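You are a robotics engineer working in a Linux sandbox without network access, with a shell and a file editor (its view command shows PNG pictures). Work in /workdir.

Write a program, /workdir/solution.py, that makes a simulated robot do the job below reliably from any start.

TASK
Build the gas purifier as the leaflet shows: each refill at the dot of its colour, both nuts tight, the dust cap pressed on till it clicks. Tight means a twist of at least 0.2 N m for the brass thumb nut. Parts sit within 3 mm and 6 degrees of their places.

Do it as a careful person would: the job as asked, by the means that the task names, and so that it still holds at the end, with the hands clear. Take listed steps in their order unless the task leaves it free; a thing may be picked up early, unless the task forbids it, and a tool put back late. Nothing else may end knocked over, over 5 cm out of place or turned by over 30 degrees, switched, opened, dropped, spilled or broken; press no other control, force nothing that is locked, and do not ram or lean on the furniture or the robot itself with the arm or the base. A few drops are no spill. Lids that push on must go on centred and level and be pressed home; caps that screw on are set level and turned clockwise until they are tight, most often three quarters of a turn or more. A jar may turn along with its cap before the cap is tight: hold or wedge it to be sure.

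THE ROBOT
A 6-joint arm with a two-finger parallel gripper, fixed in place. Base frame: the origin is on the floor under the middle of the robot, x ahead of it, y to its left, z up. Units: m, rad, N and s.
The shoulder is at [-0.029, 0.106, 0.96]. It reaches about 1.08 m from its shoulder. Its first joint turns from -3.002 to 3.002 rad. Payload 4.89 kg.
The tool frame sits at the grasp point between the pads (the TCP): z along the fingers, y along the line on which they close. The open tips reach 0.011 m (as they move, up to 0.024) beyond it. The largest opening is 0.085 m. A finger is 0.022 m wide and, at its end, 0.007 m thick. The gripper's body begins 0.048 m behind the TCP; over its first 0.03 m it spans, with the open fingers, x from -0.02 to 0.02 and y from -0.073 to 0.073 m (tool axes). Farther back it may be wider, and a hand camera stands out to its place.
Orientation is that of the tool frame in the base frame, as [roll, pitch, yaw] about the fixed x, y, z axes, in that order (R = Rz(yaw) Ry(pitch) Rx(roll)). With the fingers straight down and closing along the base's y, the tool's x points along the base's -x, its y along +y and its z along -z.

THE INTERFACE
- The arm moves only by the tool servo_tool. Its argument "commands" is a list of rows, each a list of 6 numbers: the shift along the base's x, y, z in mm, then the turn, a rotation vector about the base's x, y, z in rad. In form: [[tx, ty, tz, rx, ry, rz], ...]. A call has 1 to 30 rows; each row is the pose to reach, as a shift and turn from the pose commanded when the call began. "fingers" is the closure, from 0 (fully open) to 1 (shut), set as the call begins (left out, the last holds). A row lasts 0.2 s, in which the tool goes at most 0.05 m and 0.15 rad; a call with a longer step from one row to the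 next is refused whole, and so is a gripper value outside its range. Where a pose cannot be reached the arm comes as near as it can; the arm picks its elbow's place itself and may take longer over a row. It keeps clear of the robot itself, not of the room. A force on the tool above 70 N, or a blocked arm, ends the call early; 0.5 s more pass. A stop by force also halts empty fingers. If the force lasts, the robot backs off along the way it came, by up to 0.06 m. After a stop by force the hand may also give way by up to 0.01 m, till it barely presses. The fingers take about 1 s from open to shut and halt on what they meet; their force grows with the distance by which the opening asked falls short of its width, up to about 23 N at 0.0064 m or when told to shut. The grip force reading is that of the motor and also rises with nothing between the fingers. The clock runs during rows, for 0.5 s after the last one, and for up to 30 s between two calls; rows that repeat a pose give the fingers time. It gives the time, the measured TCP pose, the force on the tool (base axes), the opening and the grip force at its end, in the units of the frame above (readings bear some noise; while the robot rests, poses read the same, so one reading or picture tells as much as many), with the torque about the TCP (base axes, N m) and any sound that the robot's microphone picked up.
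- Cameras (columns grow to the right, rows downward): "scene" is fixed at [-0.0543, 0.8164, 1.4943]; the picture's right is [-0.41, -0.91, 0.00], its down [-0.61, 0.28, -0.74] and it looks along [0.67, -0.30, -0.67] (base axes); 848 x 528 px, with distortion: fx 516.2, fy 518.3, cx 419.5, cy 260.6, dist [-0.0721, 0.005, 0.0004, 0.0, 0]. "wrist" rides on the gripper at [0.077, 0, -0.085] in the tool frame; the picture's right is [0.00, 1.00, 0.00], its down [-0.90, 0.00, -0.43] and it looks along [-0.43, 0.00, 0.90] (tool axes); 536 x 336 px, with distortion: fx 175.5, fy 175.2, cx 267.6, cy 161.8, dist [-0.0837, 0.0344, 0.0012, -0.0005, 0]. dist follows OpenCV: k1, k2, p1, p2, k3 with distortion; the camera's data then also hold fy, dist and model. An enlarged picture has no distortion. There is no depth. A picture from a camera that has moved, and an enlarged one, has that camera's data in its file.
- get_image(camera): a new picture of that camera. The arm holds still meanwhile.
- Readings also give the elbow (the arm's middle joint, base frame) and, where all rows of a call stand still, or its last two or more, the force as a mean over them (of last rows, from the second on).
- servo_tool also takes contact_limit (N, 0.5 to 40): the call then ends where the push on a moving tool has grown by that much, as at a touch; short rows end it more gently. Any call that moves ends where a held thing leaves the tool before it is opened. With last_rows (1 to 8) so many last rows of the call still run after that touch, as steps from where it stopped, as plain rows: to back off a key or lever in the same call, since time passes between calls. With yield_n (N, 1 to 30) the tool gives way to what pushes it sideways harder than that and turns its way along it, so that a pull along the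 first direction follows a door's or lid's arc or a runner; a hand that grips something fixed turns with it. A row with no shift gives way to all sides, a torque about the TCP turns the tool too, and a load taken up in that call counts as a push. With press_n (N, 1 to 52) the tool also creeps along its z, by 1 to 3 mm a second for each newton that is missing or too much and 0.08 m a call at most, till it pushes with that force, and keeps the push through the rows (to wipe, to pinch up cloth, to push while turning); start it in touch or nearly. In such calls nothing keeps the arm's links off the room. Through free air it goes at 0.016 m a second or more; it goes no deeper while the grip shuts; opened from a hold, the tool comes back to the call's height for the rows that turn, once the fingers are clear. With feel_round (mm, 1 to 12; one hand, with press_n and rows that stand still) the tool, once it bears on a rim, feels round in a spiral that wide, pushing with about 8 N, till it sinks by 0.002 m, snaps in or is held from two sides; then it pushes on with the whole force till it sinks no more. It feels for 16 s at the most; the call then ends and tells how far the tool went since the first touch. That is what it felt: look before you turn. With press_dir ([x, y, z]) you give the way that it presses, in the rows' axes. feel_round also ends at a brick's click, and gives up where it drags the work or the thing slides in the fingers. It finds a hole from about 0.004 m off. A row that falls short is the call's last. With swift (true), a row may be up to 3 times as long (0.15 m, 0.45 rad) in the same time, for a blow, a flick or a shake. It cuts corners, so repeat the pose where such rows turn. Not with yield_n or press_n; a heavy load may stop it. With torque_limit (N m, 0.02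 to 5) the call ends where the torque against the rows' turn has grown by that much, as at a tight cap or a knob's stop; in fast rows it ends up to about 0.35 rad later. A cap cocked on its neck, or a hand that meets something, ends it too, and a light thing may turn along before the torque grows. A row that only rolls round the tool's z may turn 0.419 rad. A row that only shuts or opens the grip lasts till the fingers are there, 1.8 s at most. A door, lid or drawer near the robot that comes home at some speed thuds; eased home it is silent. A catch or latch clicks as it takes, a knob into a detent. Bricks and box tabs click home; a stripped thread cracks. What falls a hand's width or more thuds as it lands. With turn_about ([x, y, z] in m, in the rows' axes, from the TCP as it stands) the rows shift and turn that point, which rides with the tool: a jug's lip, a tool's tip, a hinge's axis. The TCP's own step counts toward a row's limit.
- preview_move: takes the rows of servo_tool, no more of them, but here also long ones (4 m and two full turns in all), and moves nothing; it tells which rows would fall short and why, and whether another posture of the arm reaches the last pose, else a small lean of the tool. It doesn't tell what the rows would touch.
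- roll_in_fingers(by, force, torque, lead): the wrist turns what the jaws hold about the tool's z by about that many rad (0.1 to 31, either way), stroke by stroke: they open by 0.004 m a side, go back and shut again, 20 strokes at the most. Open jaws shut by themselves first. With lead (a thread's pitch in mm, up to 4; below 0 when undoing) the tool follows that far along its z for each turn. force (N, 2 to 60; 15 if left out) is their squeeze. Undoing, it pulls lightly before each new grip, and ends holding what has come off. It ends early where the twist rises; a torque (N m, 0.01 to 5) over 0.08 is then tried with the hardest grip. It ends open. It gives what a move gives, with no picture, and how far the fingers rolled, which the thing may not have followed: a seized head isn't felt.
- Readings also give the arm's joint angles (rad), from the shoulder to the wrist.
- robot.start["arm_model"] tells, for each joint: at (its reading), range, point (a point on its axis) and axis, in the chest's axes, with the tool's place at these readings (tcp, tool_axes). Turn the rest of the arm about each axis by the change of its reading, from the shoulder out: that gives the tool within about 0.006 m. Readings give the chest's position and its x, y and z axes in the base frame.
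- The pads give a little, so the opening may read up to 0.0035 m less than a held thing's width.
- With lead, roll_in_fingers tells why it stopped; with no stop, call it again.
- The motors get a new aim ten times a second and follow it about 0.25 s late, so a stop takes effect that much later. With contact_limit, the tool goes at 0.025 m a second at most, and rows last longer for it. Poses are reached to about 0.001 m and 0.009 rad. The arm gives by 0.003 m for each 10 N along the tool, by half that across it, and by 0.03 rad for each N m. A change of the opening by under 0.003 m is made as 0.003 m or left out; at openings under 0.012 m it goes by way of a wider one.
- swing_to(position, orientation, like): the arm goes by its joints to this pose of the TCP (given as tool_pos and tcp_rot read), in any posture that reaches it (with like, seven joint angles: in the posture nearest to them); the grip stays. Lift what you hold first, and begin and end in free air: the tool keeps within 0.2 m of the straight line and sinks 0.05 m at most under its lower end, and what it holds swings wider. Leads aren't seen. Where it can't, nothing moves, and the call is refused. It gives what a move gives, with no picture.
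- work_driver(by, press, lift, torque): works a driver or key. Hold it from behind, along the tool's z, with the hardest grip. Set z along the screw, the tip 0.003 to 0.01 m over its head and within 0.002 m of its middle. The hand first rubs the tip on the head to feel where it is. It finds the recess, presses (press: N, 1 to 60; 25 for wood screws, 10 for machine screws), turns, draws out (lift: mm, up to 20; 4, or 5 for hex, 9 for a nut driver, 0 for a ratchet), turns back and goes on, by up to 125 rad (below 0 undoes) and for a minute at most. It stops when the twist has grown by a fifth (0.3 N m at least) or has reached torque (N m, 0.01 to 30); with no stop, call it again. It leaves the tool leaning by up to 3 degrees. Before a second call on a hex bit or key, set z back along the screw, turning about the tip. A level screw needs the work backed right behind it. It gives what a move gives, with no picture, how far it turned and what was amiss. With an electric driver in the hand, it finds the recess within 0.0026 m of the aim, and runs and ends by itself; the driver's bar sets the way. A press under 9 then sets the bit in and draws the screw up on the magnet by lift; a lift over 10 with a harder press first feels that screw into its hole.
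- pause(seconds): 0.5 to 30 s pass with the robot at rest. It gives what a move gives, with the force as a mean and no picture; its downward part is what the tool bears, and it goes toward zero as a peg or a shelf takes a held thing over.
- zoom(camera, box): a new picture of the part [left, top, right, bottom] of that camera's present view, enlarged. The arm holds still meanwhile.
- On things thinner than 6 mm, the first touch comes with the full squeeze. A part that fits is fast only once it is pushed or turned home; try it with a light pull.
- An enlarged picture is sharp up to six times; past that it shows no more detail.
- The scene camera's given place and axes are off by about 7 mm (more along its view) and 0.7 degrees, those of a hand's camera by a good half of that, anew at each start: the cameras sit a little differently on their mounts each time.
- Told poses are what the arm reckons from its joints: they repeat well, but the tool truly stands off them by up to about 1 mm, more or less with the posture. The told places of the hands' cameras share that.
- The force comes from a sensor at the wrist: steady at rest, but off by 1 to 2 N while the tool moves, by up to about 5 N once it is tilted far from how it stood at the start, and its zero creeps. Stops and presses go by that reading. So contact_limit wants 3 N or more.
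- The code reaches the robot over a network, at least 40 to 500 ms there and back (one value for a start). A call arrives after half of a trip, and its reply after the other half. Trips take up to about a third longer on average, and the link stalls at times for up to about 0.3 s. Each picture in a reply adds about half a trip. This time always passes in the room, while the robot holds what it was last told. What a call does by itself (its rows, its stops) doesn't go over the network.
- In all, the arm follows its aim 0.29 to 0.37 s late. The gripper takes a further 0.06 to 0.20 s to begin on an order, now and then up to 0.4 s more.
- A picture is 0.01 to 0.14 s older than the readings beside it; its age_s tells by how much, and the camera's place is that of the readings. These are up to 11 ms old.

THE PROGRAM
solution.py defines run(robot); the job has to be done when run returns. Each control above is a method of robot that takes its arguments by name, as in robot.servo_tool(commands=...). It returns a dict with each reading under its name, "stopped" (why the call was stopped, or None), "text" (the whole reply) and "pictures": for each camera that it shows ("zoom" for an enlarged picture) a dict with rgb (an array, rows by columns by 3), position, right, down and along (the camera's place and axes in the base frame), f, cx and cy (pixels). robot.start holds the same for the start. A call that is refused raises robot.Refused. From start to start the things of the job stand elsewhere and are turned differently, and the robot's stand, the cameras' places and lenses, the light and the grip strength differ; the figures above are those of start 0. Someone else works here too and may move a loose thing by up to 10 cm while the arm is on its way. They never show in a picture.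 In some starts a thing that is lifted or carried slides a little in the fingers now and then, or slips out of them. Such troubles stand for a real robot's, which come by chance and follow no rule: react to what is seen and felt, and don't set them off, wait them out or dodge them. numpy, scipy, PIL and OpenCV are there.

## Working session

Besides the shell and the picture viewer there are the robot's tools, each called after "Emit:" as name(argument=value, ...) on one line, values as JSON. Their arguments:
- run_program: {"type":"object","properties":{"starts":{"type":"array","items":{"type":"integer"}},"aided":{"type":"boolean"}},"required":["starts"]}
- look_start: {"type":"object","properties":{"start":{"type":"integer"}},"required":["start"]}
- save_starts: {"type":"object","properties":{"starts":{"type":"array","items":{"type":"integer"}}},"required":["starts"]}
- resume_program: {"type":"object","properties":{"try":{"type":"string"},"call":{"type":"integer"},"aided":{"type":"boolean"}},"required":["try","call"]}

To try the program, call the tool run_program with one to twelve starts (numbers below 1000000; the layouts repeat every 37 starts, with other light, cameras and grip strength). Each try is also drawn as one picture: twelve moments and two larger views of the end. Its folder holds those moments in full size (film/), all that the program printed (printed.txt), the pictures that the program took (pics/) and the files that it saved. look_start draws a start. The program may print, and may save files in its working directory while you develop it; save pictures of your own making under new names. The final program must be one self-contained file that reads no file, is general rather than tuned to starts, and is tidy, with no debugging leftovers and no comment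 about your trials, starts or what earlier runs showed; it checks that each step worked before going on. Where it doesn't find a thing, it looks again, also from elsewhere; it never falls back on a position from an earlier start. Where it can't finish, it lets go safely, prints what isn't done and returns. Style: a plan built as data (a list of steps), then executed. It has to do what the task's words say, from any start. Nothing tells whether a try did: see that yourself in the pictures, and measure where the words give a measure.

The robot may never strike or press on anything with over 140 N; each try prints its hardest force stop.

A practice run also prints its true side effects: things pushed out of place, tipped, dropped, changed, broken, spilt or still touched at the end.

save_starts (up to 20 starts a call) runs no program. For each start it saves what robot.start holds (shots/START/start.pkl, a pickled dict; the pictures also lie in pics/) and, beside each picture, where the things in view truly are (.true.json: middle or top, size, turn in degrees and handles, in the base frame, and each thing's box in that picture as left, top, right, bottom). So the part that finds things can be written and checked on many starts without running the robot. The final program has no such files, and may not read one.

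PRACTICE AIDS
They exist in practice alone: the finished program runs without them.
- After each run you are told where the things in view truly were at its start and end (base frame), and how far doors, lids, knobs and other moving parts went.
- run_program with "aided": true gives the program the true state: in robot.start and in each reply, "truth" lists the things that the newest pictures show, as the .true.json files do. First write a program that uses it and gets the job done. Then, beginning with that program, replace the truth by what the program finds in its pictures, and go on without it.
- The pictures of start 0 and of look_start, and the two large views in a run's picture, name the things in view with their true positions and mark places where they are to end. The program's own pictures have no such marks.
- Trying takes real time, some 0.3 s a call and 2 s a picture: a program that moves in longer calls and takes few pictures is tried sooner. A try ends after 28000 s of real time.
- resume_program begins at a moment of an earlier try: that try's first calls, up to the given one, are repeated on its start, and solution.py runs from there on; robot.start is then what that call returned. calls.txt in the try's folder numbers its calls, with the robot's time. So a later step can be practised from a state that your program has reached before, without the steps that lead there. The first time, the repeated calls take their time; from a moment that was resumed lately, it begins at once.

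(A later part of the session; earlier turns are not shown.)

```bash
cd /workdir && cat src/10_geometry.py src/20_things.py src/30_arm.py
```

```text
"""Builds the gas purifier in the order of its leaflet.

The job is a list of steps (PLAN). For each step the part is found with the cameras, gripped,
measured in the fingers, set in place by sight and touch, and checked there.
"""
from dataclasses import dataclass, field
from functools import cached_property, lru_cache

import cv2
import numpy as np
from scipy import ndimage
from scipy.spatial import ConvexHull, KDTree
from scipy.spatial.transform import Rotation

MM = 0.001
DEG = np.pi / 180
X, Y, Z = np.eye(3)


class Trouble(Exception):
    """An action did not go as it should."""


# ---------------------------------------------------------------------------------------------
# Geometry
# ---------------------------------------------------------------------------------------------

def norm(v):
    return np.sqrt((v * v).sum(-1))


def unit(v):
    return v / (norm(v)[..., None] + 1e-12)


def cross(a, b):
    return a[..., [1, 2, 0]] * b[..., [2, 0, 1]] - a[..., [2, 0, 1]] * b[..., [1, 2, 0]]


def wrap(angle):
    return (angle + np.pi) % (2 * np.pi) - np.pi


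def heading(angle):
    return np.array([np.cos(angle), np.sin(angle), 0.0])


def bearing(v):
    return np.arctan2(v[1], v[0])


def angle_between(a, b):
    return np.arctan2(norm(cross(a, b)), a @ b)


def turn(vector):
    return cv2.Rodrigues(np.asarray(vector, float))[0]


def turn_vector(matrix):
    return Rotation.from_matrix(matrix).as_rotvec()


def swing(a, b):
    """The least turn that takes the direction a to b."""
    axis = cross(a, b)
    if norm(axis) < 1e-9:
        axis = cross(a, X if abs(a[0]) < 0.9 else Y)
    return turn(unit(axis) * angle_between(a, b))


def frame(origin=(0, 0, 0), axes=np.eye(3)):
    pose = np.eye(4)
    pose[:3, :3], pose[:3, 3] = axes, origin
    return pose


def axes_from(x, z):
    x = unit(x - z * (x @ z))
    return np.stack([x, cross(z, x), z], 1)


def inverse(pose):
    return frame(-pose[:3, 3] @ pose[:3, :3], pose[:3, :3].T)


def apply(pose, points):
    return np.asarray(points) @ pose[:3, :3].T + pose[:3, 3]


def shifted(pose, by):
    return frame(pose[:3, 3] + by, pose[:3, :3])


def turned(pose, rotation, about):
    return frame(about + rotation @ (pose[:3, 3] - about), rotation @ pose[:3, :3])


def circle(centre, radius, count=None):
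    """Points and tangents of a circle about the z axis."""
    angle = np.linspace(0, 2 * np.pi, count or int(np.clip(radius / (0.3 * MM), 16, 60)), False)
    cos, sin = np.cos(angle), np.sin(angle)
    return centre + radius * np.stack([cos, sin, 0 * cos], 1), np.stack([-sin, cos, 0 * cos], 1)


def line(start, end):
    """Points and tangents of a straight line."""
    count = int(np.clip(norm(end - start) / (2 * MM), 2, 40))
    points = start + ((np.arange(count) + 0.5) / count)[:, None] * (end - start)
    return points, np.tile(unit(end - start), (count, 1))


def slab(start, step, half):
    """Where the rays start + t * step enter and leave the range from -half to half."""
    step = np.where(np.abs(step) < 1e-9, 1e-9, step)
    a, b = (-half - start) / step, (half - start) / step
    return np.minimum(a, b), np.maximum(a, b)


class Box:
    """A box, given by its ranges in mm, turned about its middle."""

    def __init__(self, x, y, z, rotation=(0, 0, 0)):
        ranges = np.array([x, y, z]) * MM
        self.pose = frame(ranges.mean(1), turn(rotation))
        self.half = np.abs(ranges[:, 1] - ranges[:, 0]) / 2
        self.back = inverse(self.pose)
        self.corners = apply(self.pose, (np.indices((2, 2, 2)).reshape(3, 8).T * 2 - 1) * self.half)

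    def distance(self, points):
        out = np.abs(apply(self.back, points)) - self.half
        return norm(np.maximum(out, 0)) + np.minimum(out.max(-1), 0)

    def blocks(self, points, eye, margin):
        start = apply(self.back, points)
        enter, leave = slab(start, apply(self.back, eye) - start, self.half + margin)
        return np.minimum(leave.min(-1), 1) > np.maximum(enter.max(-1), 0)

    def edges(self, eye):
        return [line(self.corners[a], self.corners[a | bit])
                for a in range(8) for bit in (1, 2, 4) if not a & bit]

    def skin(self, spacing):
        grids = [np.linspace(-h, h, int(np.ceil(2 * h / spacing)) + 1) for h in self.half]
        points = np.stack(np.meshgrid(*grids), -1).reshape(-1, 3)
        return apply(self.pose, points[np.isclose(np.abs(points), self.half).any(1)])


class Tube:
    """An upright cylinder, with a bore or without; sizes in mm."""

    def __init__(self, radius, z, at=(0, 0), bore=0):
        self.radius, self.bore = radius * MM, bore * MM
        self.middle = np.array([*at, (z[0] + z[1]) / 2]) * MM
        self.half = (z[1] - z[0]) / 2 * MM
        self.corners = np.concatenate([circle(self.middle + s * self.half * Z, self.radius, 16)[0]
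                                       for s in (-1, 1)])

    def distance(self, points):
        local = points - self.middle
        out = np.stack([norm(local[..., :2]) - self.radius, np.abs(local[..., 2]) - self.half], -1)
        return norm(np.maximum(out, 0)) + np.minimum(out.max(-1), 0)

    def blocks(self, points, eye, margin):
        start, step = points - self.middle, eye - points
        speed = (step[:, :2] ** 2).sum(1) + 1e-12
        nearest = -(start[:, :2] * step[:, :2]).sum(1) / speed
        miss = norm(start[:, :2] + nearest[:, None] * step[:, :2])

        def within(radius):
            width = np.sqrt(np.maximum(radius ** 2 - miss ** 2, 0) / speed)
            return nearest - width, nearest + width

        enter, leave = slab(start[:, 2], step[:, 2], self.half + margin)
        near, far = within(self.radius + margin)
        enter, leave = np.maximum(np.maximum(enter, near), 0), np.minimum(np.minimum(leave, far), 1)
        near, far = within(max(self.bore - margin, 0) if self.bore else 0)
        return (leave > enter) & ((enter < near) | (leave > far))

    def edges(self, eye):
        ends = [self.middle - self.half * Z, self.middle + self.half * Z]
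        found = [circle(end, r) for end in ends for r in (self.radius, self.bore) if r]
        level = (eye - self.middle) * [1, 1, 0]
        if norm(level) > 1.05 * self.radius:
            for side in (-1, 1):
                angle = bearing(level) + side * np.arccos(self.radius / norm(level))
                found.append(line(*(end + self.radius * heading(angle) for end in ends)))
        return found

    def skin(self, spacing):
        heights = np.linspace(-self.half, self.half, int(np.ceil(2 * self.half / spacing)) + 1)
        count = int(2 * np.pi * self.radius / spacing) + 6
        return np.concatenate([circle(self.middle + z * Z, self.radius, count)[0] for z in heights])



# ---------------------------------------------------------------------------------------------
# The things on the bench
# ---------------------------------------------------------------------------------------------

def ramp(value, low, high):
    return np.clip((value - low) / (high - low), 0, 1)


def hue(angle, spread, weakest, strongest=9):
    """A rule that rates a pixel by the angle and the strength of its redness and blueness."""
    def rule(light, red, blue):
        off, strength = np.abs(wrap(np.arctan2(blue, red) - angle * DEG)) / DEG, np.hypot(red, blue)
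        return (ramp(off, 1.3 * spread, 0.7 * spread) * ramp(strength, 0.7 * weakest, 1.3 * weakest)
                * ramp(strength, 1.15 * strongest, 0.85 * strongest))
    return rule


BLUE, GREEN, TEAL, RED = hue(122, 22, 0.35), hue(215, 20, 0.33), hue(170, 18, 0.35), hue(-6, 18, 0.35)
BRONZE, BRASS, YELLOW = hue(-45, 28, 0.09, 0.42), hue(-70, 16, 0.36, 0.92), hue(-82, 12, 0.82)


def black_tint(light, red, blue):
    return ramp(light, -0.8, -1.15) * ramp(np.hypot(red, blue - 0.07), 0.25, 0.12)


def glass_tint(light, red, blue):
    return ramp(-red - 0.55 * blue, 0.025, 0.075) * ramp(np.hypot(red, blue), 0.3, 0.2)


def steel_tint(light, red, blue):
    return ramp(light, -0.8, -0.4) * ramp(blue, 0.015, 0.045) * ramp(np.hypot(red, blue), 0.2, 0.13)




@dataclass(frozen=True)
class Hold:
    """How a part is gripped from above, in mm and degrees."""
    width: float
    pinch: float            # the height on its axis that lies between the pads
    bite: float             # how far the fingertips reach past that
    tilt: float             # how far the hand may lean
    top: float              # the height at which the fingertips feel its top,
    gap: float = 13         # with this opening between them
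    give: float = 0         # how much wider it is before it is squeezed


@dataclass(eq=False)
class Kind:
    """A sort of thing. Its frame has the origin under its middle and z upward, as it is built in."""
    name: str
    solids: list
    hold: Hold = None
    tint: object = None
    body: tuple = None      # radius and range of the cylinder that bears the tint, in mm
    skirt: float = 0        # how far the thing goes on below that cylinder, in mm
    drawn: list = None
    marks: list = ()
    channels: np.ndarray = field(default_factory=lambda: np.eye(3) / np.sqrt(3))
    clear: bool = False
    either_end: bool = False
    round: bool = True

    @cached_property
    def corners(self):
        return np.concatenate([solid.corners for solid in self.solids])

    @cached_property
    def middle(self):
        return (self.corners.min(0) + self.corners.max(0)) / 2

    @cached_property
    def extent(self):
        return norm(self.corners - self.middle).max()

    @cached_property
    def height(self):
        return self.corners[:, 2].max()

    @cached_property
    def axis(self):
        return Z if self.round else X

    @cached_property
    def centre(self):
        """The middle of the tinted body."""
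        return self.middle + (np.mean(self.body[1:]) * MM - self.middle @ self.axis) * self.axis

    @cached_property
    def skin(self):
        return np.concatenate([solid.skin(5 * MM) for solid in self.solids])

    def distance(self, points):
        return np.min([solid.distance(points) for solid in self.solids], 0)

    def edges(self, eye):
        solids = self.solids if self.drawn is None else self.drawn
        return [edge for solid in solids for edge in solid.edges(eye)] + list(self.marks)


@dataclass(eq=False)
class Thing:
    kind: Kind
    pose: np.ndarray
    built_in: bool = False

    @property
    def middle(self):
        return apply(self.pose, self.kind.middle)

    @property
    def corners(self):
        return apply(self.pose, self.kind.corners)

    @property
    def upright(self):
        return (abs(self.pose[2, 2]) if self.kind.either_end else self.pose[2, 2]) > 0.85

    def near_line(self, other, eye):
        ray = unit(other.middle - eye)
        return norm(cross(self.middle - eye, ray)) < self.kind.extent + other.kind.extent


def rim(x, y, z, radius):
    return circle(np.array([x, y, z]) * MM, radius * MM, 40)


PLATE, BOSS_TOP, SPIGOT_TOP, STUD_TOP = 26, 40, 61, 175
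COLUMNS, ROW, PORT = (-60, 0, 60), 34, (92, 2)
DOTS = np.array([(x, 0, PLATE) for x in COLUMNS]) * MM
POSTS = [solid for x in (-108, 108)
         for solid in (Tube(6, (PLATE, 146), (x, ROW)), Tube(3, (146, STUD_TOP), (x, ROW)))]
BOSSES = [solid for x in COLUMNS for solid in (Tube(13.7, (PLATE, BOSS_TOP - 2), (x, ROW)),
                                               Tube(4, (BOSS_TOP - 2, SPIGOT_TOP), (x, ROW)))]
BASE = Kind("base", [Box((-124, 124), (-12, 74), (0, PLATE)), Tube(6, (PLATE, 42), PORT),
                     Box((-141, -124), (24, 38), (5, 19)), *POSTS, *BOSSES],
            drawn=[], marks=[rim(x, 0, PLATE, 6.75) for x in COLUMNS], round=False)

CAP = Kind("dust cap", [Tube(7.5, (0, 15))], Hold(15, 10, 5, 15, 15, 0), YELLOW, (7.5, 0, 16))
RING = Kind("seal ring", [Tube(20, (0, 5), bore=14.5)], Hold(16, 2.5, 2.3, 0, 5, give=23.5), RED, (20, 0, 5), either_end=True)
HOLDER = Kind("ring holder", [Tube(17, (-7, 0)), Tube(13.5, (0, 4))])
FRIT = Kind("frit", [Tube(12.4, (0, 9), bore=4.2)], Hold(24.5, 5, 3.5, 5, 9), BRONZE, (12.4, 0, 9),
            drawn=[Tube(12.4, (0.8, 8.2), bore=4.2)], either_end=True)
REFILLS = [Kind(f"{colour} refill", [Tube(12, (0, 69)), Tube(10, (69, 72))], Hold(24, 58, 12, 15, 72), tint, (12, 14, 72), 14,
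                drawn=[Tube(12, (0, 14)), Tube(12, (14, 68.7))], marks=[rim(0, 0, 72, 10)])
           for colour, tint in (("blue", BLUE), ("green", GREEN), ("black", black_tint))]
SLEEVE = Kind("sleeve", [Tube(18, (0, 102.5), bore=15)], Hold(35.5, 88, 12, 15, 102, 28), glass_tint, (18, 0, 102.5),
              drawn=[Tube(18, (0.8, 101.7), bore=15.3)], channels=np.array([(0.4, 0.4, 0.4), (-2.2, 3.4, -1.2)]).T,
              clear=True, either_end=True)
HEAD = Kind("sleeve head", [Tube(14, (0, 8)), Tube(18, (8, 20)), Tube(2, (20, 28))], Hold(35.5, 14, 4, 5, 20),
            steel_tint, (18, 8, 20), 3, drawn=[Tube(18, (8, 20))])
BAR = Kind("clamp bar", [Box((-122, 122), (-16, 16), (0, 12))], Hold(32, 6, 4, 0, 12), TEAL, (16, -122, 122),
           marks=[rim(x, 0, 12, 3.25 if abs(x) > 100 else 4.6) for x in (-108, *COLUMNS, 108)], round=False)
NUT = Kind("thumb nut", [Tube(6, (0, 4)), Tube(14, (4, 14), bore=3.3)], Hold(28, 9, 4, 0, 14), BRASS, (14, 4, 14),
           drawn=[Tube(14, (4, 14), bore=3.3)])

# ---------------------------------------------------------------------------------------------
# The arm and the hand
# ---------------------------------------------------------------------------------------------

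FULL_OPENING = 85 * MM
ROW_SHIFT, ROW_TURN = 48 * MM, 0.145
LINK_RADIUS = 48 * MM
FINGERS_AND_PALM = 11


def fingertip(opening):
    """How far the fingertips reach beyond the TCP."""
    return np.sqrt((57.15 * MM) ** 2 - (opening / 2 - 5.2 * MM) ** 2) - 32.4 * MM


def link(start, end, half_width):
    """A finger's link between two (y, z) points, in mm."""
    start, end = np.array(start), np.array(end)
    (y, z), half = (start + end) / 2, norm(end - start) / 2 + 4
    return Box((-half_width, half_width), (y - half, y + half), (z - 6, z + 6),
               bearing(end - start) * X)


@lru_cache(None)
def hand_solids(opening_mm):
    """The hand in the tool frame: fingers and palm first, then the body and the camera."""
    half, tip = opening_mm / 2, fingertip(opening_mm * MM) / MM
    knuckle_y, knuckle_z = (np.interp(opening_mm, (0, 38, 85), v)
                            for v in ((57, 62, 63.5), (-65, -75, -89)))
    solids = []
    for s in (-1, 1):
        solids += [Box((-11, 11), (s * half, s * (half + 7)), (tip - 38, tip)),
                   Box((-8, 8), (s * (half + 7), s * (half + 13.5)), (tip - 45, tip - 6)),
                   link((s * (half + 7.5), tip - 44), (s * (half + 26), tip - 50), 14),
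                   link((s * (half + 26), tip - 50), (s * knuckle_y, knuckle_z), 14),
                   link((s * 12.7, -79), (s * (half + 7.5), tip - 44), 19)]
    return solids + [Box((-15, 15), (-42, 42), (-103, -50)),
                     Tube(38, (-190, -103)),
                     Box((-55, -31), (-15, 15), (-123, -85)),
                     Box((34, 74), (-6, 6), (-121, -110), -25 * DEG * Y),
                     Box((68, 94), (-14, 14), (-114, -87), -25 * DEG * Y)]


@lru_cache(None)
def hand_corners(opening_mm):
    return np.concatenate([solid.corners for solid in hand_solids(opening_mm)])


class Linkage:
    """The arm's inverse kinematics, in the elbow-up posture in which it starts."""

    def __init__(self, start):
        model = start["arm_model"]
        point, across = np.array(model["point"]), np.array(model["axis"][1])

        def gap(a, b):
            return norm(cross(b - a, across))

        self.root = point[0] + start["chest position"]
        self.upper, self.fore = gap(point[1], point[3]), gap(point[3], point[4])
        self.offset, self.wrist = (point[5] - point[0]) @ across, abs((point[6] - point[5]) @ model["axis"][5])
        self.hand = abs((model["tcp"] - point[5]) @ model["axis"][6])
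        self.roll_limit = model["range"][6][1] - 0.1

    def solve(self, tool):
        """(first joint, last joint, points along the arm), or None where the pose is out of reach."""
        x, z = tool[:3, 0], tool[:3, 2]
        centre = tool[:3, 3] - self.hand * z - self.root
        if norm(centre[:2]) < 0.27:
            return None
        first = bearing(centre) - np.arcsin(self.offset / norm(centre[:2]))
        out, across = heading(first), heading(first + np.pi / 2)
        if abs(z @ across) > 0.9:
            return None
        pivot = unit(cross(z, across))
        wrist = centre - self.wrist * pivot - self.offset * across
        span = norm(wrist)
        last = np.arctan2(-x @ cross(z, pivot), -x @ pivot)
        if not 0.25 < span < self.upper + self.fore - 12 * MM or abs(last) > self.roll_limit:
            return None
        lean = np.arctan2(wrist @ out, wrist[2]) - np.arccos(
            (self.upper ** 2 + span ** 2 - self.fore ** 2) / (2 * self.upper * span))
        elbow = self.upper * (np.sin(lean) * out + np.cos(lean) * Z)
        knee = wrist + self.offset * across
        bones = [(elbow, wrist), (wrist - 0.02 * across, knee), (knee - 0.02 * pivot, centre),
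                 (centre - 0.02 * z, centre + 0.03 * z)]
        points = [a + (b - a) * np.arange(count + 1)[:, None] / count for (a, b), count in zip(bones, (16, 6, 5, 2))]
        return first, last, np.concatenate(points) + self.root

    def blend(self, start, end):
        """The straight way between two poses, as a function; the wrist keeps within its range."""
        leans = [swing(-Z, pose[:3, 2]) for pose in (start, end)]
        spins = [bearing(lean.T @ pose[:3, 0]) for lean, pose in zip(leans, (start, end))]
        spin = wrap(spins[1] - spins[0])
        a, b = self.solve(start), self.solve(end)
        if a and b:
            spin += 2 * np.pi * np.round((b[0] - a[0] - b[1] + a[1] - spin) / (2 * np.pi))
        lean_a, lean_b = (turn_vector(lean) for lean in leans)

        def at(s):
            axes = turn(lean_a + s * (lean_b - lean_a)) @ axes_from(heading(spins[0] + s * spin), -Z)
            return frame(start[:3, 3] + s * (end[:3, 3] - start[:3, 3]), axes)

        return at, norm(end[:3, 3] - start[:3, 3]), np.hypot(spin, norm(lean_b - lean_a)) * 1.05

    def rows(self, way, shift=ROW_SHIFT, rotation=ROW_TURN):
        """Poses along a list of waypoints, a row's length apart at most."""
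        poses = []
        for start, end in zip(way, way[1:]):
            at, length, angle = self.blend(start, end)
            count = int(np.ceil(max(length / shift, angle / rotation) - 1e-6))
            poses += [at(k / count) for k in range(1, count + 1)]
        return poses or way[-1:]


class Arm:
    """Moves the robot and keeps its latest readings."""

    def __init__(self, robot):
        self.robot = robot
        self.linkage = Linkage(robot.start)
        self.clicks = 0
        self.read(robot.start)

    def read(self, reply):
        self.reply = reply
        self.tool = frame(reply["tool_pos"], Rotation.from_euler("xyz", reply["tcp_rot"]).as_matrix())
        self.opening = reply["opening"]
        self.force, self.torque = np.array(reply["contact_force"]), np.array(reply["torque"])
        sounds = " ".join(text for text in reply["text"].splitlines() if text.startswith("heard"))
        self.clicks += "snap" in sounds or "click" in sounds
        log("heard", sounds, only=bool(sounds))
        return reply["stopped"]

    def run_rows(self, poses, opening=None, **options):
        """Goes through the poses; returns why it stopped early, or None."""
        if opening is not None:
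            options["fingers"] = float(np.clip(1 - opening / FULL_OPENING, 0, 1))
        origin = self.tool
        for first in range(0, len(poses), 30):
            batch = poses[first:first + 30]
            commands = [[*((pose - origin)[:3, 3] / MM).tolist(),
                         *turn_vector(pose[:3, :3] @ origin[:3, :3].T).tolist()] for pose in batch]
            stopped = self.read(self.robot.servo_tool(commands=commands, **options))
            if stopped:
                return stopped
            origin = batch[-1]
        return None

    def move(self, *way, shift=ROW_SHIFT, rest=1, **options):
        poses = self.linkage.rows([self.tool, *way], shift)
        return self.run_rows(poses + poses[-1:] * rest, **options)

    def press(self, force, rows=6, circling=0.0, **options):
        """Pushes straight down with that force, on the spot or going round in a circle of that radius."""
        poses = [shifted(self.tool, circling * heading(k * np.pi / 4)) for k in range(rows)] + [self.tool] * 2
        return self.run_rows(poses, press_n=force, press_dir=[0, 0, -1], **options)

    def set_fingers(self, opening):
        return self.run_rows([self.tool], opening)
```

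```bash
cd /workdir && cat src/75_builder.py src/80_plan.py src/90_run.py src/dev_run.py
```

```text
# ---------------------------------------------------------------------------------------------
# Building the parts in
# ---------------------------------------------------------------------------------------------

ATTEMPTS = 7
SEATED = 2.5                # mm that a part may stand over its seat
TWIST = 0.28                # N m on each nut


@dataclass(frozen=True)
class Step:
    """A part, its seat on the base in mm, and the way in which it goes on."""
    title: str
    kind: Kind
    seat: tuple
    entry: float            # the height at which it first meets what it goes on
    action: object


class Builder(Handler):
    """Carries out the steps. Heights are those of a part's underside over the bench top, in mm."""

    def __init__(self, robot):
        super().__init__(robot)
        self.seat = None        # the held part's pose on the base

    def carry_out(self, step):
        doubts = 0
        for _ in range(ATTEMPTS):
            try:
                self.fetch(step, doubts)
                self.bring(step)
                return step.action(self, step)
            except (Trouble, self.robot.Refused) as trouble:
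                print(f"{step.title}: {trouble}")
                log("TROUBLE", trouble)
                doubts = max(doubts + 1, 2 * self.empty_hand())
        raise Trouble(f"{ATTEMPTS} attempts have failed")

    def seats(self, step):
        """The poses in which the part may be let go."""
        height = step.entry if step.kind is RING else step.seat[2]
        return spins(step.kind, self.base.pose @ frame(np.array([*step.seat[:2], height]) * MM))

    def blindness(self, tool):
        """The cost of a hand whose camera stands away from the base's dots."""
        return 1.5 * (1 + tool[:3, 0] @ self.base.pose[:3, 1])

    def fetch(self, step, doubts):
        """Takes a part up in a grip with which it can go on; one that lies badly is first stood on a bare spot."""
        for _ in range(5):
            part, doubts = self.locate(step.kind, doubts), 0
            if self.on_holder(part):
                self.unseat(part)
                continue
            carry = self.bench.best_carry(part, top_grips(part.kind), self.seats(step), self.blindness)
            log("carry", carry and (carry.cost, round(np.arcsin(carry.grip[0, 2]) / DEG), round(bearing((inverse(self.base.pose) @ carry.left @ carry.grip)[:3, 0]) / DEG)))
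            if carry:
                self.seat = inverse(self.base.pose) @ carry.left
                return self.pick(part, carry)
            carry = self.bench.way_round(part)
            log("stage", carry and (carry.cost, round(np.arcsin(carry.grip[0, 2]) / DEG), [round(np.arccos(-(p @ carry.grip)[2, 2]) / DEG) for p in (carry.taken, carry.left)], carry.left[2, 2], np.round(carry.left[:3, 3] / MM)))
            if not carry:
                break
            self.pick(part, carry)
            self.set_down(carry.left)
        self.bench.put_last(part)
        raise Trouble(f"there is no room to grip the {part.kind.name}")

    def hand_at(self, height):
        """The tool's pose with the held part over its seat."""
        return self.base.pose @ shifted(self.seat, (height * MM - self.seat[2, 3]) * Z) @ self.grip

    def height(self):
        return (inverse(self.base.pose) @ self.arm.tool @ inverse(self.grip))[2, 3] / MM

    def bring(self, step):
        """Carries the part high over its seat, and turns the hand as the base now needs it."""
        high = max(CARRY_HEIGHT / MM, step.entry + 30)
        before = shifted(self.hand_at(high), -(40 if step.kind.round else 100) * MM * self.base.pose[:3, 1])
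        self.travel(before if self.arm.linkage.solve(shifted(before, 20 * MM * Z)) else self.hand_at(high))
        self.follow_base()
        self.measure_load()
        seat, _ = self.bench.easiest(self.load, self.seats(step), self.grip, self.bench.obstacles(self.load),
                                     liking=self.blindness)
        if seat is None:
            raise Trouble("there is no room for the hand at the seat")
        self.seat = inverse(self.base.pose) @ seat
        self.travel(self.hand_at(high))

    def line_up(self, height):
        """Holds the part at that height and right over its seat, by a close look at both."""
        self.go(self.hand_at(height + 8), shift=25 * MM)
        self.measure_load()
        kind = self.load.kind
        if kind is not BAR:     # which hides the dots
            self.see_base()
        foot = kind.corners[kind.corners[:, 2] < MM]
        for _ in range(5):
            self.go(self.hand_at(height), shift=4 * MM)
            miss = apply((self.hand_at(height) - self.arm.tool) @ inverse(self.grip), foot)
            log("miss", norm(miss[:, :2]).max() / MM, np.ptp(miss[:, 2]) / MM)
            if norm(miss[:, :2]).max() < (0.8 if kind.round else 0.5) * MM:
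                break
        log("lined", (inverse(self.base.pose @ frame(self.seat[:3, 3])) @ self.arm.tool @ inverse(self.grip))[:3, 3] / MM)

    def lower(self, height):
        """Lowers the part toward that height till it bears on something; returns how far over it it has stayed."""
        self.touch_down(shifted(self.arm.tool, (height - 4 - self.height()) * MM * Z))
        log("lower", (inverse(self.base.pose @ frame(self.seat[:3, 3])) @ self.arm.tool @ inverse(self.grip))[:3, 3] / MM, self.arm.force, self.arm.torque)
        return self.height() - height

    def insert(self, step, height):
        """Lowers the part onto what it goes on, down to that height; where it meets a rim, it feels for the hole."""
        for _ in range(3):
            self.line_up(step.entry + 3)
            if self.lower(height) < SEATED:
                return
            self.arm.press(8, feel_round=2.5)
            log("feel", self.arm.reply["text"].split("chest axes")[1][50:])
            if self.lower(height) < SEATED:
                return
        if self.height() > step.entry - 4:
            raise Trouble(f"the {step.kind.name} does not go on")

    def leave(self):
        """Lets the part go on its seat."""
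        part = self.let_go()
        part.pose, part.built_in = self.base.pose @ self.seat, True
        return part

    def feel_top(self, part, tool):
        """How far the part stands over its seat, as the fingertips feel its top from that pose."""
        self.go(shifted(tool, 20 * MM * Z), opening=part.kind.hold.gap * MM, rest=3)
        self.touch_down(shifted(tool, -7.5 * MM * Z), 4, 4 * MM)
        log("top", (self.arm.tool[2, 3] - tool[2, 3]) / MM, self.arm.force)
        return (self.arm.tool[2, 3] - tool[2, 3]) / MM

    def tamp(self, part, force=8):
        """Feels whether the part sits on its seat, and pushes it down where it stands proud."""
        kind, here = part.kind, self.arm.tool
        gap = kind.hold.gap * MM
        tool = frame(apply(part.pose, kind.hold.top * MM * Z) - fingertip(gap) * here[:3, 2], here[:3, :3])
        tool = shifted(tool, min(11 * MM, kind.hold.width * MM / 2) * np.tan(angle_between(-Z, here[:3, 2])) * Z)
        proud = self.feel_top(part, tool)
        for circling in 1, 2:
            if proud > SEATED:
                self.arm.press(force, 10, circling * MM)
                proud = self.feel_top(part, tool)
        self.go(shifted(tool, 30 * MM * Z))
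        if not -2 * SEATED < proud < SEATED:
            part.pose, part.built_in = shifted(part.pose, max(proud, 0) * MM / 2 * Z), False
            raise Trouble(f"the top of the {kind.name} is {proud:+.0f} mm off")

    def lay_on(self, step):
        self.insert(step, step.seat[2])
        self.tamp(self.leave())

    def press_on(self, step):
        """Presses the cap on till it clicks."""
        clicks = self.arm.clicks
        self.insert(step, step.entry - 2)
        for force, options in (14, {}), (19, {}), (19, {"feel_round": 2}):
            if self.arm.clicks == clicks:
                self.arm.press(force, **options)
                log("press", self.height(), self.arm.force)
        if self.arm.clicks == clicks and self.height() > step.entry - 4:
            raise Trouble("the dust cap does not go on")
        part = self.leave()
        if self.arm.clicks == clicks:
            self.tamp(part, 26)

    def see_ring(self, seat):
        """The pose of the ring that lies on the boss, seated or cocked to any side."""
        self.see_base()
        seat = self.base.pose @ seat
        view, middle, best = self.wrist.shoot(padded(apply(seat, RING.corners), 18 * MM)), apply(seat, RING.middle), (0, None)
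        for tilt, high in [(0, X), *((22 * DEG, heading(angle * DEG)) for angle in range(0, 360, 45))]:
            pose = turned(seat, turn(tilt * cross(high, Z)), middle)
            ring = Thing(RING, shifted(pose, np.sin(tilt) * (20 * Z - 9 * high) * MM))
            spread = (3 * MM, 3 * MM, 1 * MM, 0.1, 0.1, 0) if tilt else (0.5 * MM,) * 3 + (0.02, 0.02, 0)
            for _ in range(2):
                share = fit([view], [ring], [Freedom(ring, spread, ring.middle)], 3 * MM if tilt else 1.5 * MM, [self.base])
            best = max(best, (share + rate(ring, [view]), ring), key=lambda pair: pair[0])
        log("ring", best[0], (apply(inverse(seat), best[1].middle) - RING.middle) / MM, np.arccos(best[1].pose[2, 2]) / DEG, bearing(-(inverse(view.tool) @ best[1].pose)[:3, 2]) / DEG, view=view, things=[best[1]])
        if best[0] < 0.9:
            raise Trouble("the seal ring has not landed on its boss")
        return best[1].pose

    def settle(self, ring, seat):
        """Draws a cocked ring to the middle of its boss, and pushes its high side down."""
        seat, obstacles = self.base.pose @ seat, self.bench.obstacles(ring)
        off = (ring.middle - seat[:3, 3]) * [1, 1, 0]
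        aside = off * min(1, 7 * MM / norm(off))
        tool = min((pose @ top_grip(RING) for pose in spins(RING, seat)),
                   key=lambda tool: self.blindness(tool) + angle_between(tool[:3, 0], self.arm.tool[:3, 0]) / 2 + sum(
                       self.bench.strain(shifted(tool, by), open_width(RING), obstacles, 0.16) for by in (0 * off, aside)))
        log("settle", bearing((inverse(seat) @ tool)[:3, 0]) / DEG, [self.bench.room(shifted(tool, by), open_width(RING), obstacles) / MM for by in (0 * off, aside)])
        self.travel(shifted(tool, aside + 30 * MM * Z), open_width(RING))
        self.touch_down(shifted(tool, aside), 4, 5 * MM)
        self.arm.set_fingers(37.5 * MM)
        log("hoop", self.arm.opening / MM, self.arm.reply["grasp_force"], (self.arm.tool - tool)[:3, 3] / MM)
        self.arm.move(shifted(self.arm.tool, (tool - self.arm.tool)[:3, 3] * [1, 1, 0] + 0.7 * MM * unit(off)), shift=2 * MM, contact_limit=3)
        log("drawn", (self.arm.tool - tool)[:3, 3] / MM, self.arm.force)
        self.arm.set_fingers(46 * MM)
        tool = shifted(tool, (fingertip(26 * MM) - fingertip(RING.hold.width * MM) - 0.2 * MM) * Z)
        self.arm.move(shifted(tool, 30 * MM * Z))
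        for gap, height in (22, BOSS_TOP - PLATE - 0.5), (30, 5):
            self.arm.set_fingers(gap * MM)
            self.arm.move(shifted(tool, (height - 3) * MM * Z), shift=4 * MM, contact_limit=6)
            log("tamp", gap, (self.arm.tool - tool)[2, 3] / MM - height, self.arm.force)
            if self.arm.tool[2, 3] > tool[2, 3] + (height + 0.5) * MM:
                self.arm.press(6, 8, 1 * MM)
                log("tamp2", gap, (self.arm.tool - tool)[2, 3] / MM - height, self.arm.force)
            self.arm.move(shifted(tool, 22 * MM * Z))
        self.arm.move(shifted(tool, 50 * MM * Z), opening=open_width(RING))

    def drop_on(self, step):
        """Drops a ring round the spigot, and settles it on the boss till it is seen to lie flat."""
        self.line_up(step.entry)
        ring, seat = self.let_go(), frame(np.array(step.seat) * MM)
        for _ in range(5):
            ring.pose = self.see_ring(seat)
            if ring.pose[2, 2] > np.cos(4 * DEG) and ring.middle[2] < (self.base.pose @ seat)[2, 3] + 5 * MM:
                ring.pose, ring.built_in = self.base.pose @ seat, True
                return
            self.settle(ring, seat)
        raise Trouble("the seal ring does not go down round its boss")

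    def screw_on(self, step):
        """Sets a nut on its stud and turns it till it is tight."""
        self.line_up(step.entry + 3)
        self.lower(step.seat[2])
        self.measure_load()
        for _ in range(6):
            self.arm.read(self.robot.roll_in_fingers(by=31, lead=1.0, torque=TWIST))
            log("roll", self.height(), self.arm.reply["stopped"], self.arm.reply["text"].split("chest axes")[1][50:], self.arm.torque, [k for k in self.arm.reply], view=self.wrist.shoot(padded(apply(self.base.pose @ self.seat, NUT.corners), 0.03)))
            print(self.arm.reply["text"])
            if "twist" in self.arm.reply["text"]:
                break
        self.tamp(self.leave())
        self.see_base()

    def withdraw(self):
        """Leaves the hand empty and well clear of everything."""
        if self.load:
            self.empty_hand()
        self.arm.move(shifted(self.arm.tool, 0.08 * Z))


# ---------------------------------------------------------------------------------------------
# The plan
# ---------------------------------------------------------------------------------------------

STATIONS = tuple(zip(("blue", "green", "black"), COLUMNS, REFILLS))
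PLAN = [
    Step("dust cap on the port", CAP, (*PORT, 31), 42, Builder.press_on),
    *(Step(f"seal ring at the {colour} dot", RING, (x, ROW, 26.5), SPIGOT_TOP + 2, Builder.drop_on)
      for colour, x, _ in STATIONS),
    *(Step(f"frit at the {colour} dot", FRIT, (x, ROW, 40.5), SPIGOT_TOP, Builder.lay_on)
      for colour, x, _ in STATIONS),
    *(Step(f"{refill.name} at its dot", refill, (x, ROW, 49.5), SPIGOT_TOP, Builder.lay_on)
      for _, x, refill in STATIONS),
    *(Step(f"sleeve at the {colour} dot", SLEEVE, (x, ROW, 31.5), 122, Builder.lay_on)
      for colour, x, _ in STATIONS),
    *(Step(f"sleeve head at the {colour} dot", HEAD, (x, ROW, 125.5), 133.5, Builder.lay_on)
      for colour, x, _ in STATIONS),
    Step("clamp bar over the studs", BAR, (0, ROW, 145.5), STUD_TOP, Builder.lay_on),
    *(Step(f"thumb nut at the {colour} end", NUT, (x, ROW, 157.5), STUD_TOP, Builder.screw_on)
      for colour, x in (("blue", -108), ("black", 108))),
]


def run(robot):
    builder, left = Builder(robot), list(PLAN)
    try:
        builder.survey()
        while left:
            builder.carry_out(left[0])
            print(f"Done: {left.pop(0).title}")
    except (Trouble, robot.Refused) as trouble:
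        print(f"Giving up: {trouble}")
        print("Not done:", "; ".join(step.title for step in left))
    builder.withdraw()

def run(robot):
    import traceback
    first=0
    if STATE: B,first=restore(robot,STATE)
    else: B=Builder(Counted(robot,robot.start))
    ROBOT[0]=B
    try:
        if not STATE: B.survey()
        for k,step in enumerate(PLAN):
            if k<first or (ONLY and k not in ONLY): continue
            log('STEP',k,step.title,'call',CALLS[0]); checkpoint(B,k)
            B.carry_out(step)
        checkpoint(B,k+1); log('DONE'); print('all done')
    except Exception as e:
        traceback.print_exc(); log('ERROR',repr(e))
    try: B.withdraw()
    except Exception as e: log('ERROR',repr(e))
    dump(B.robot)
```

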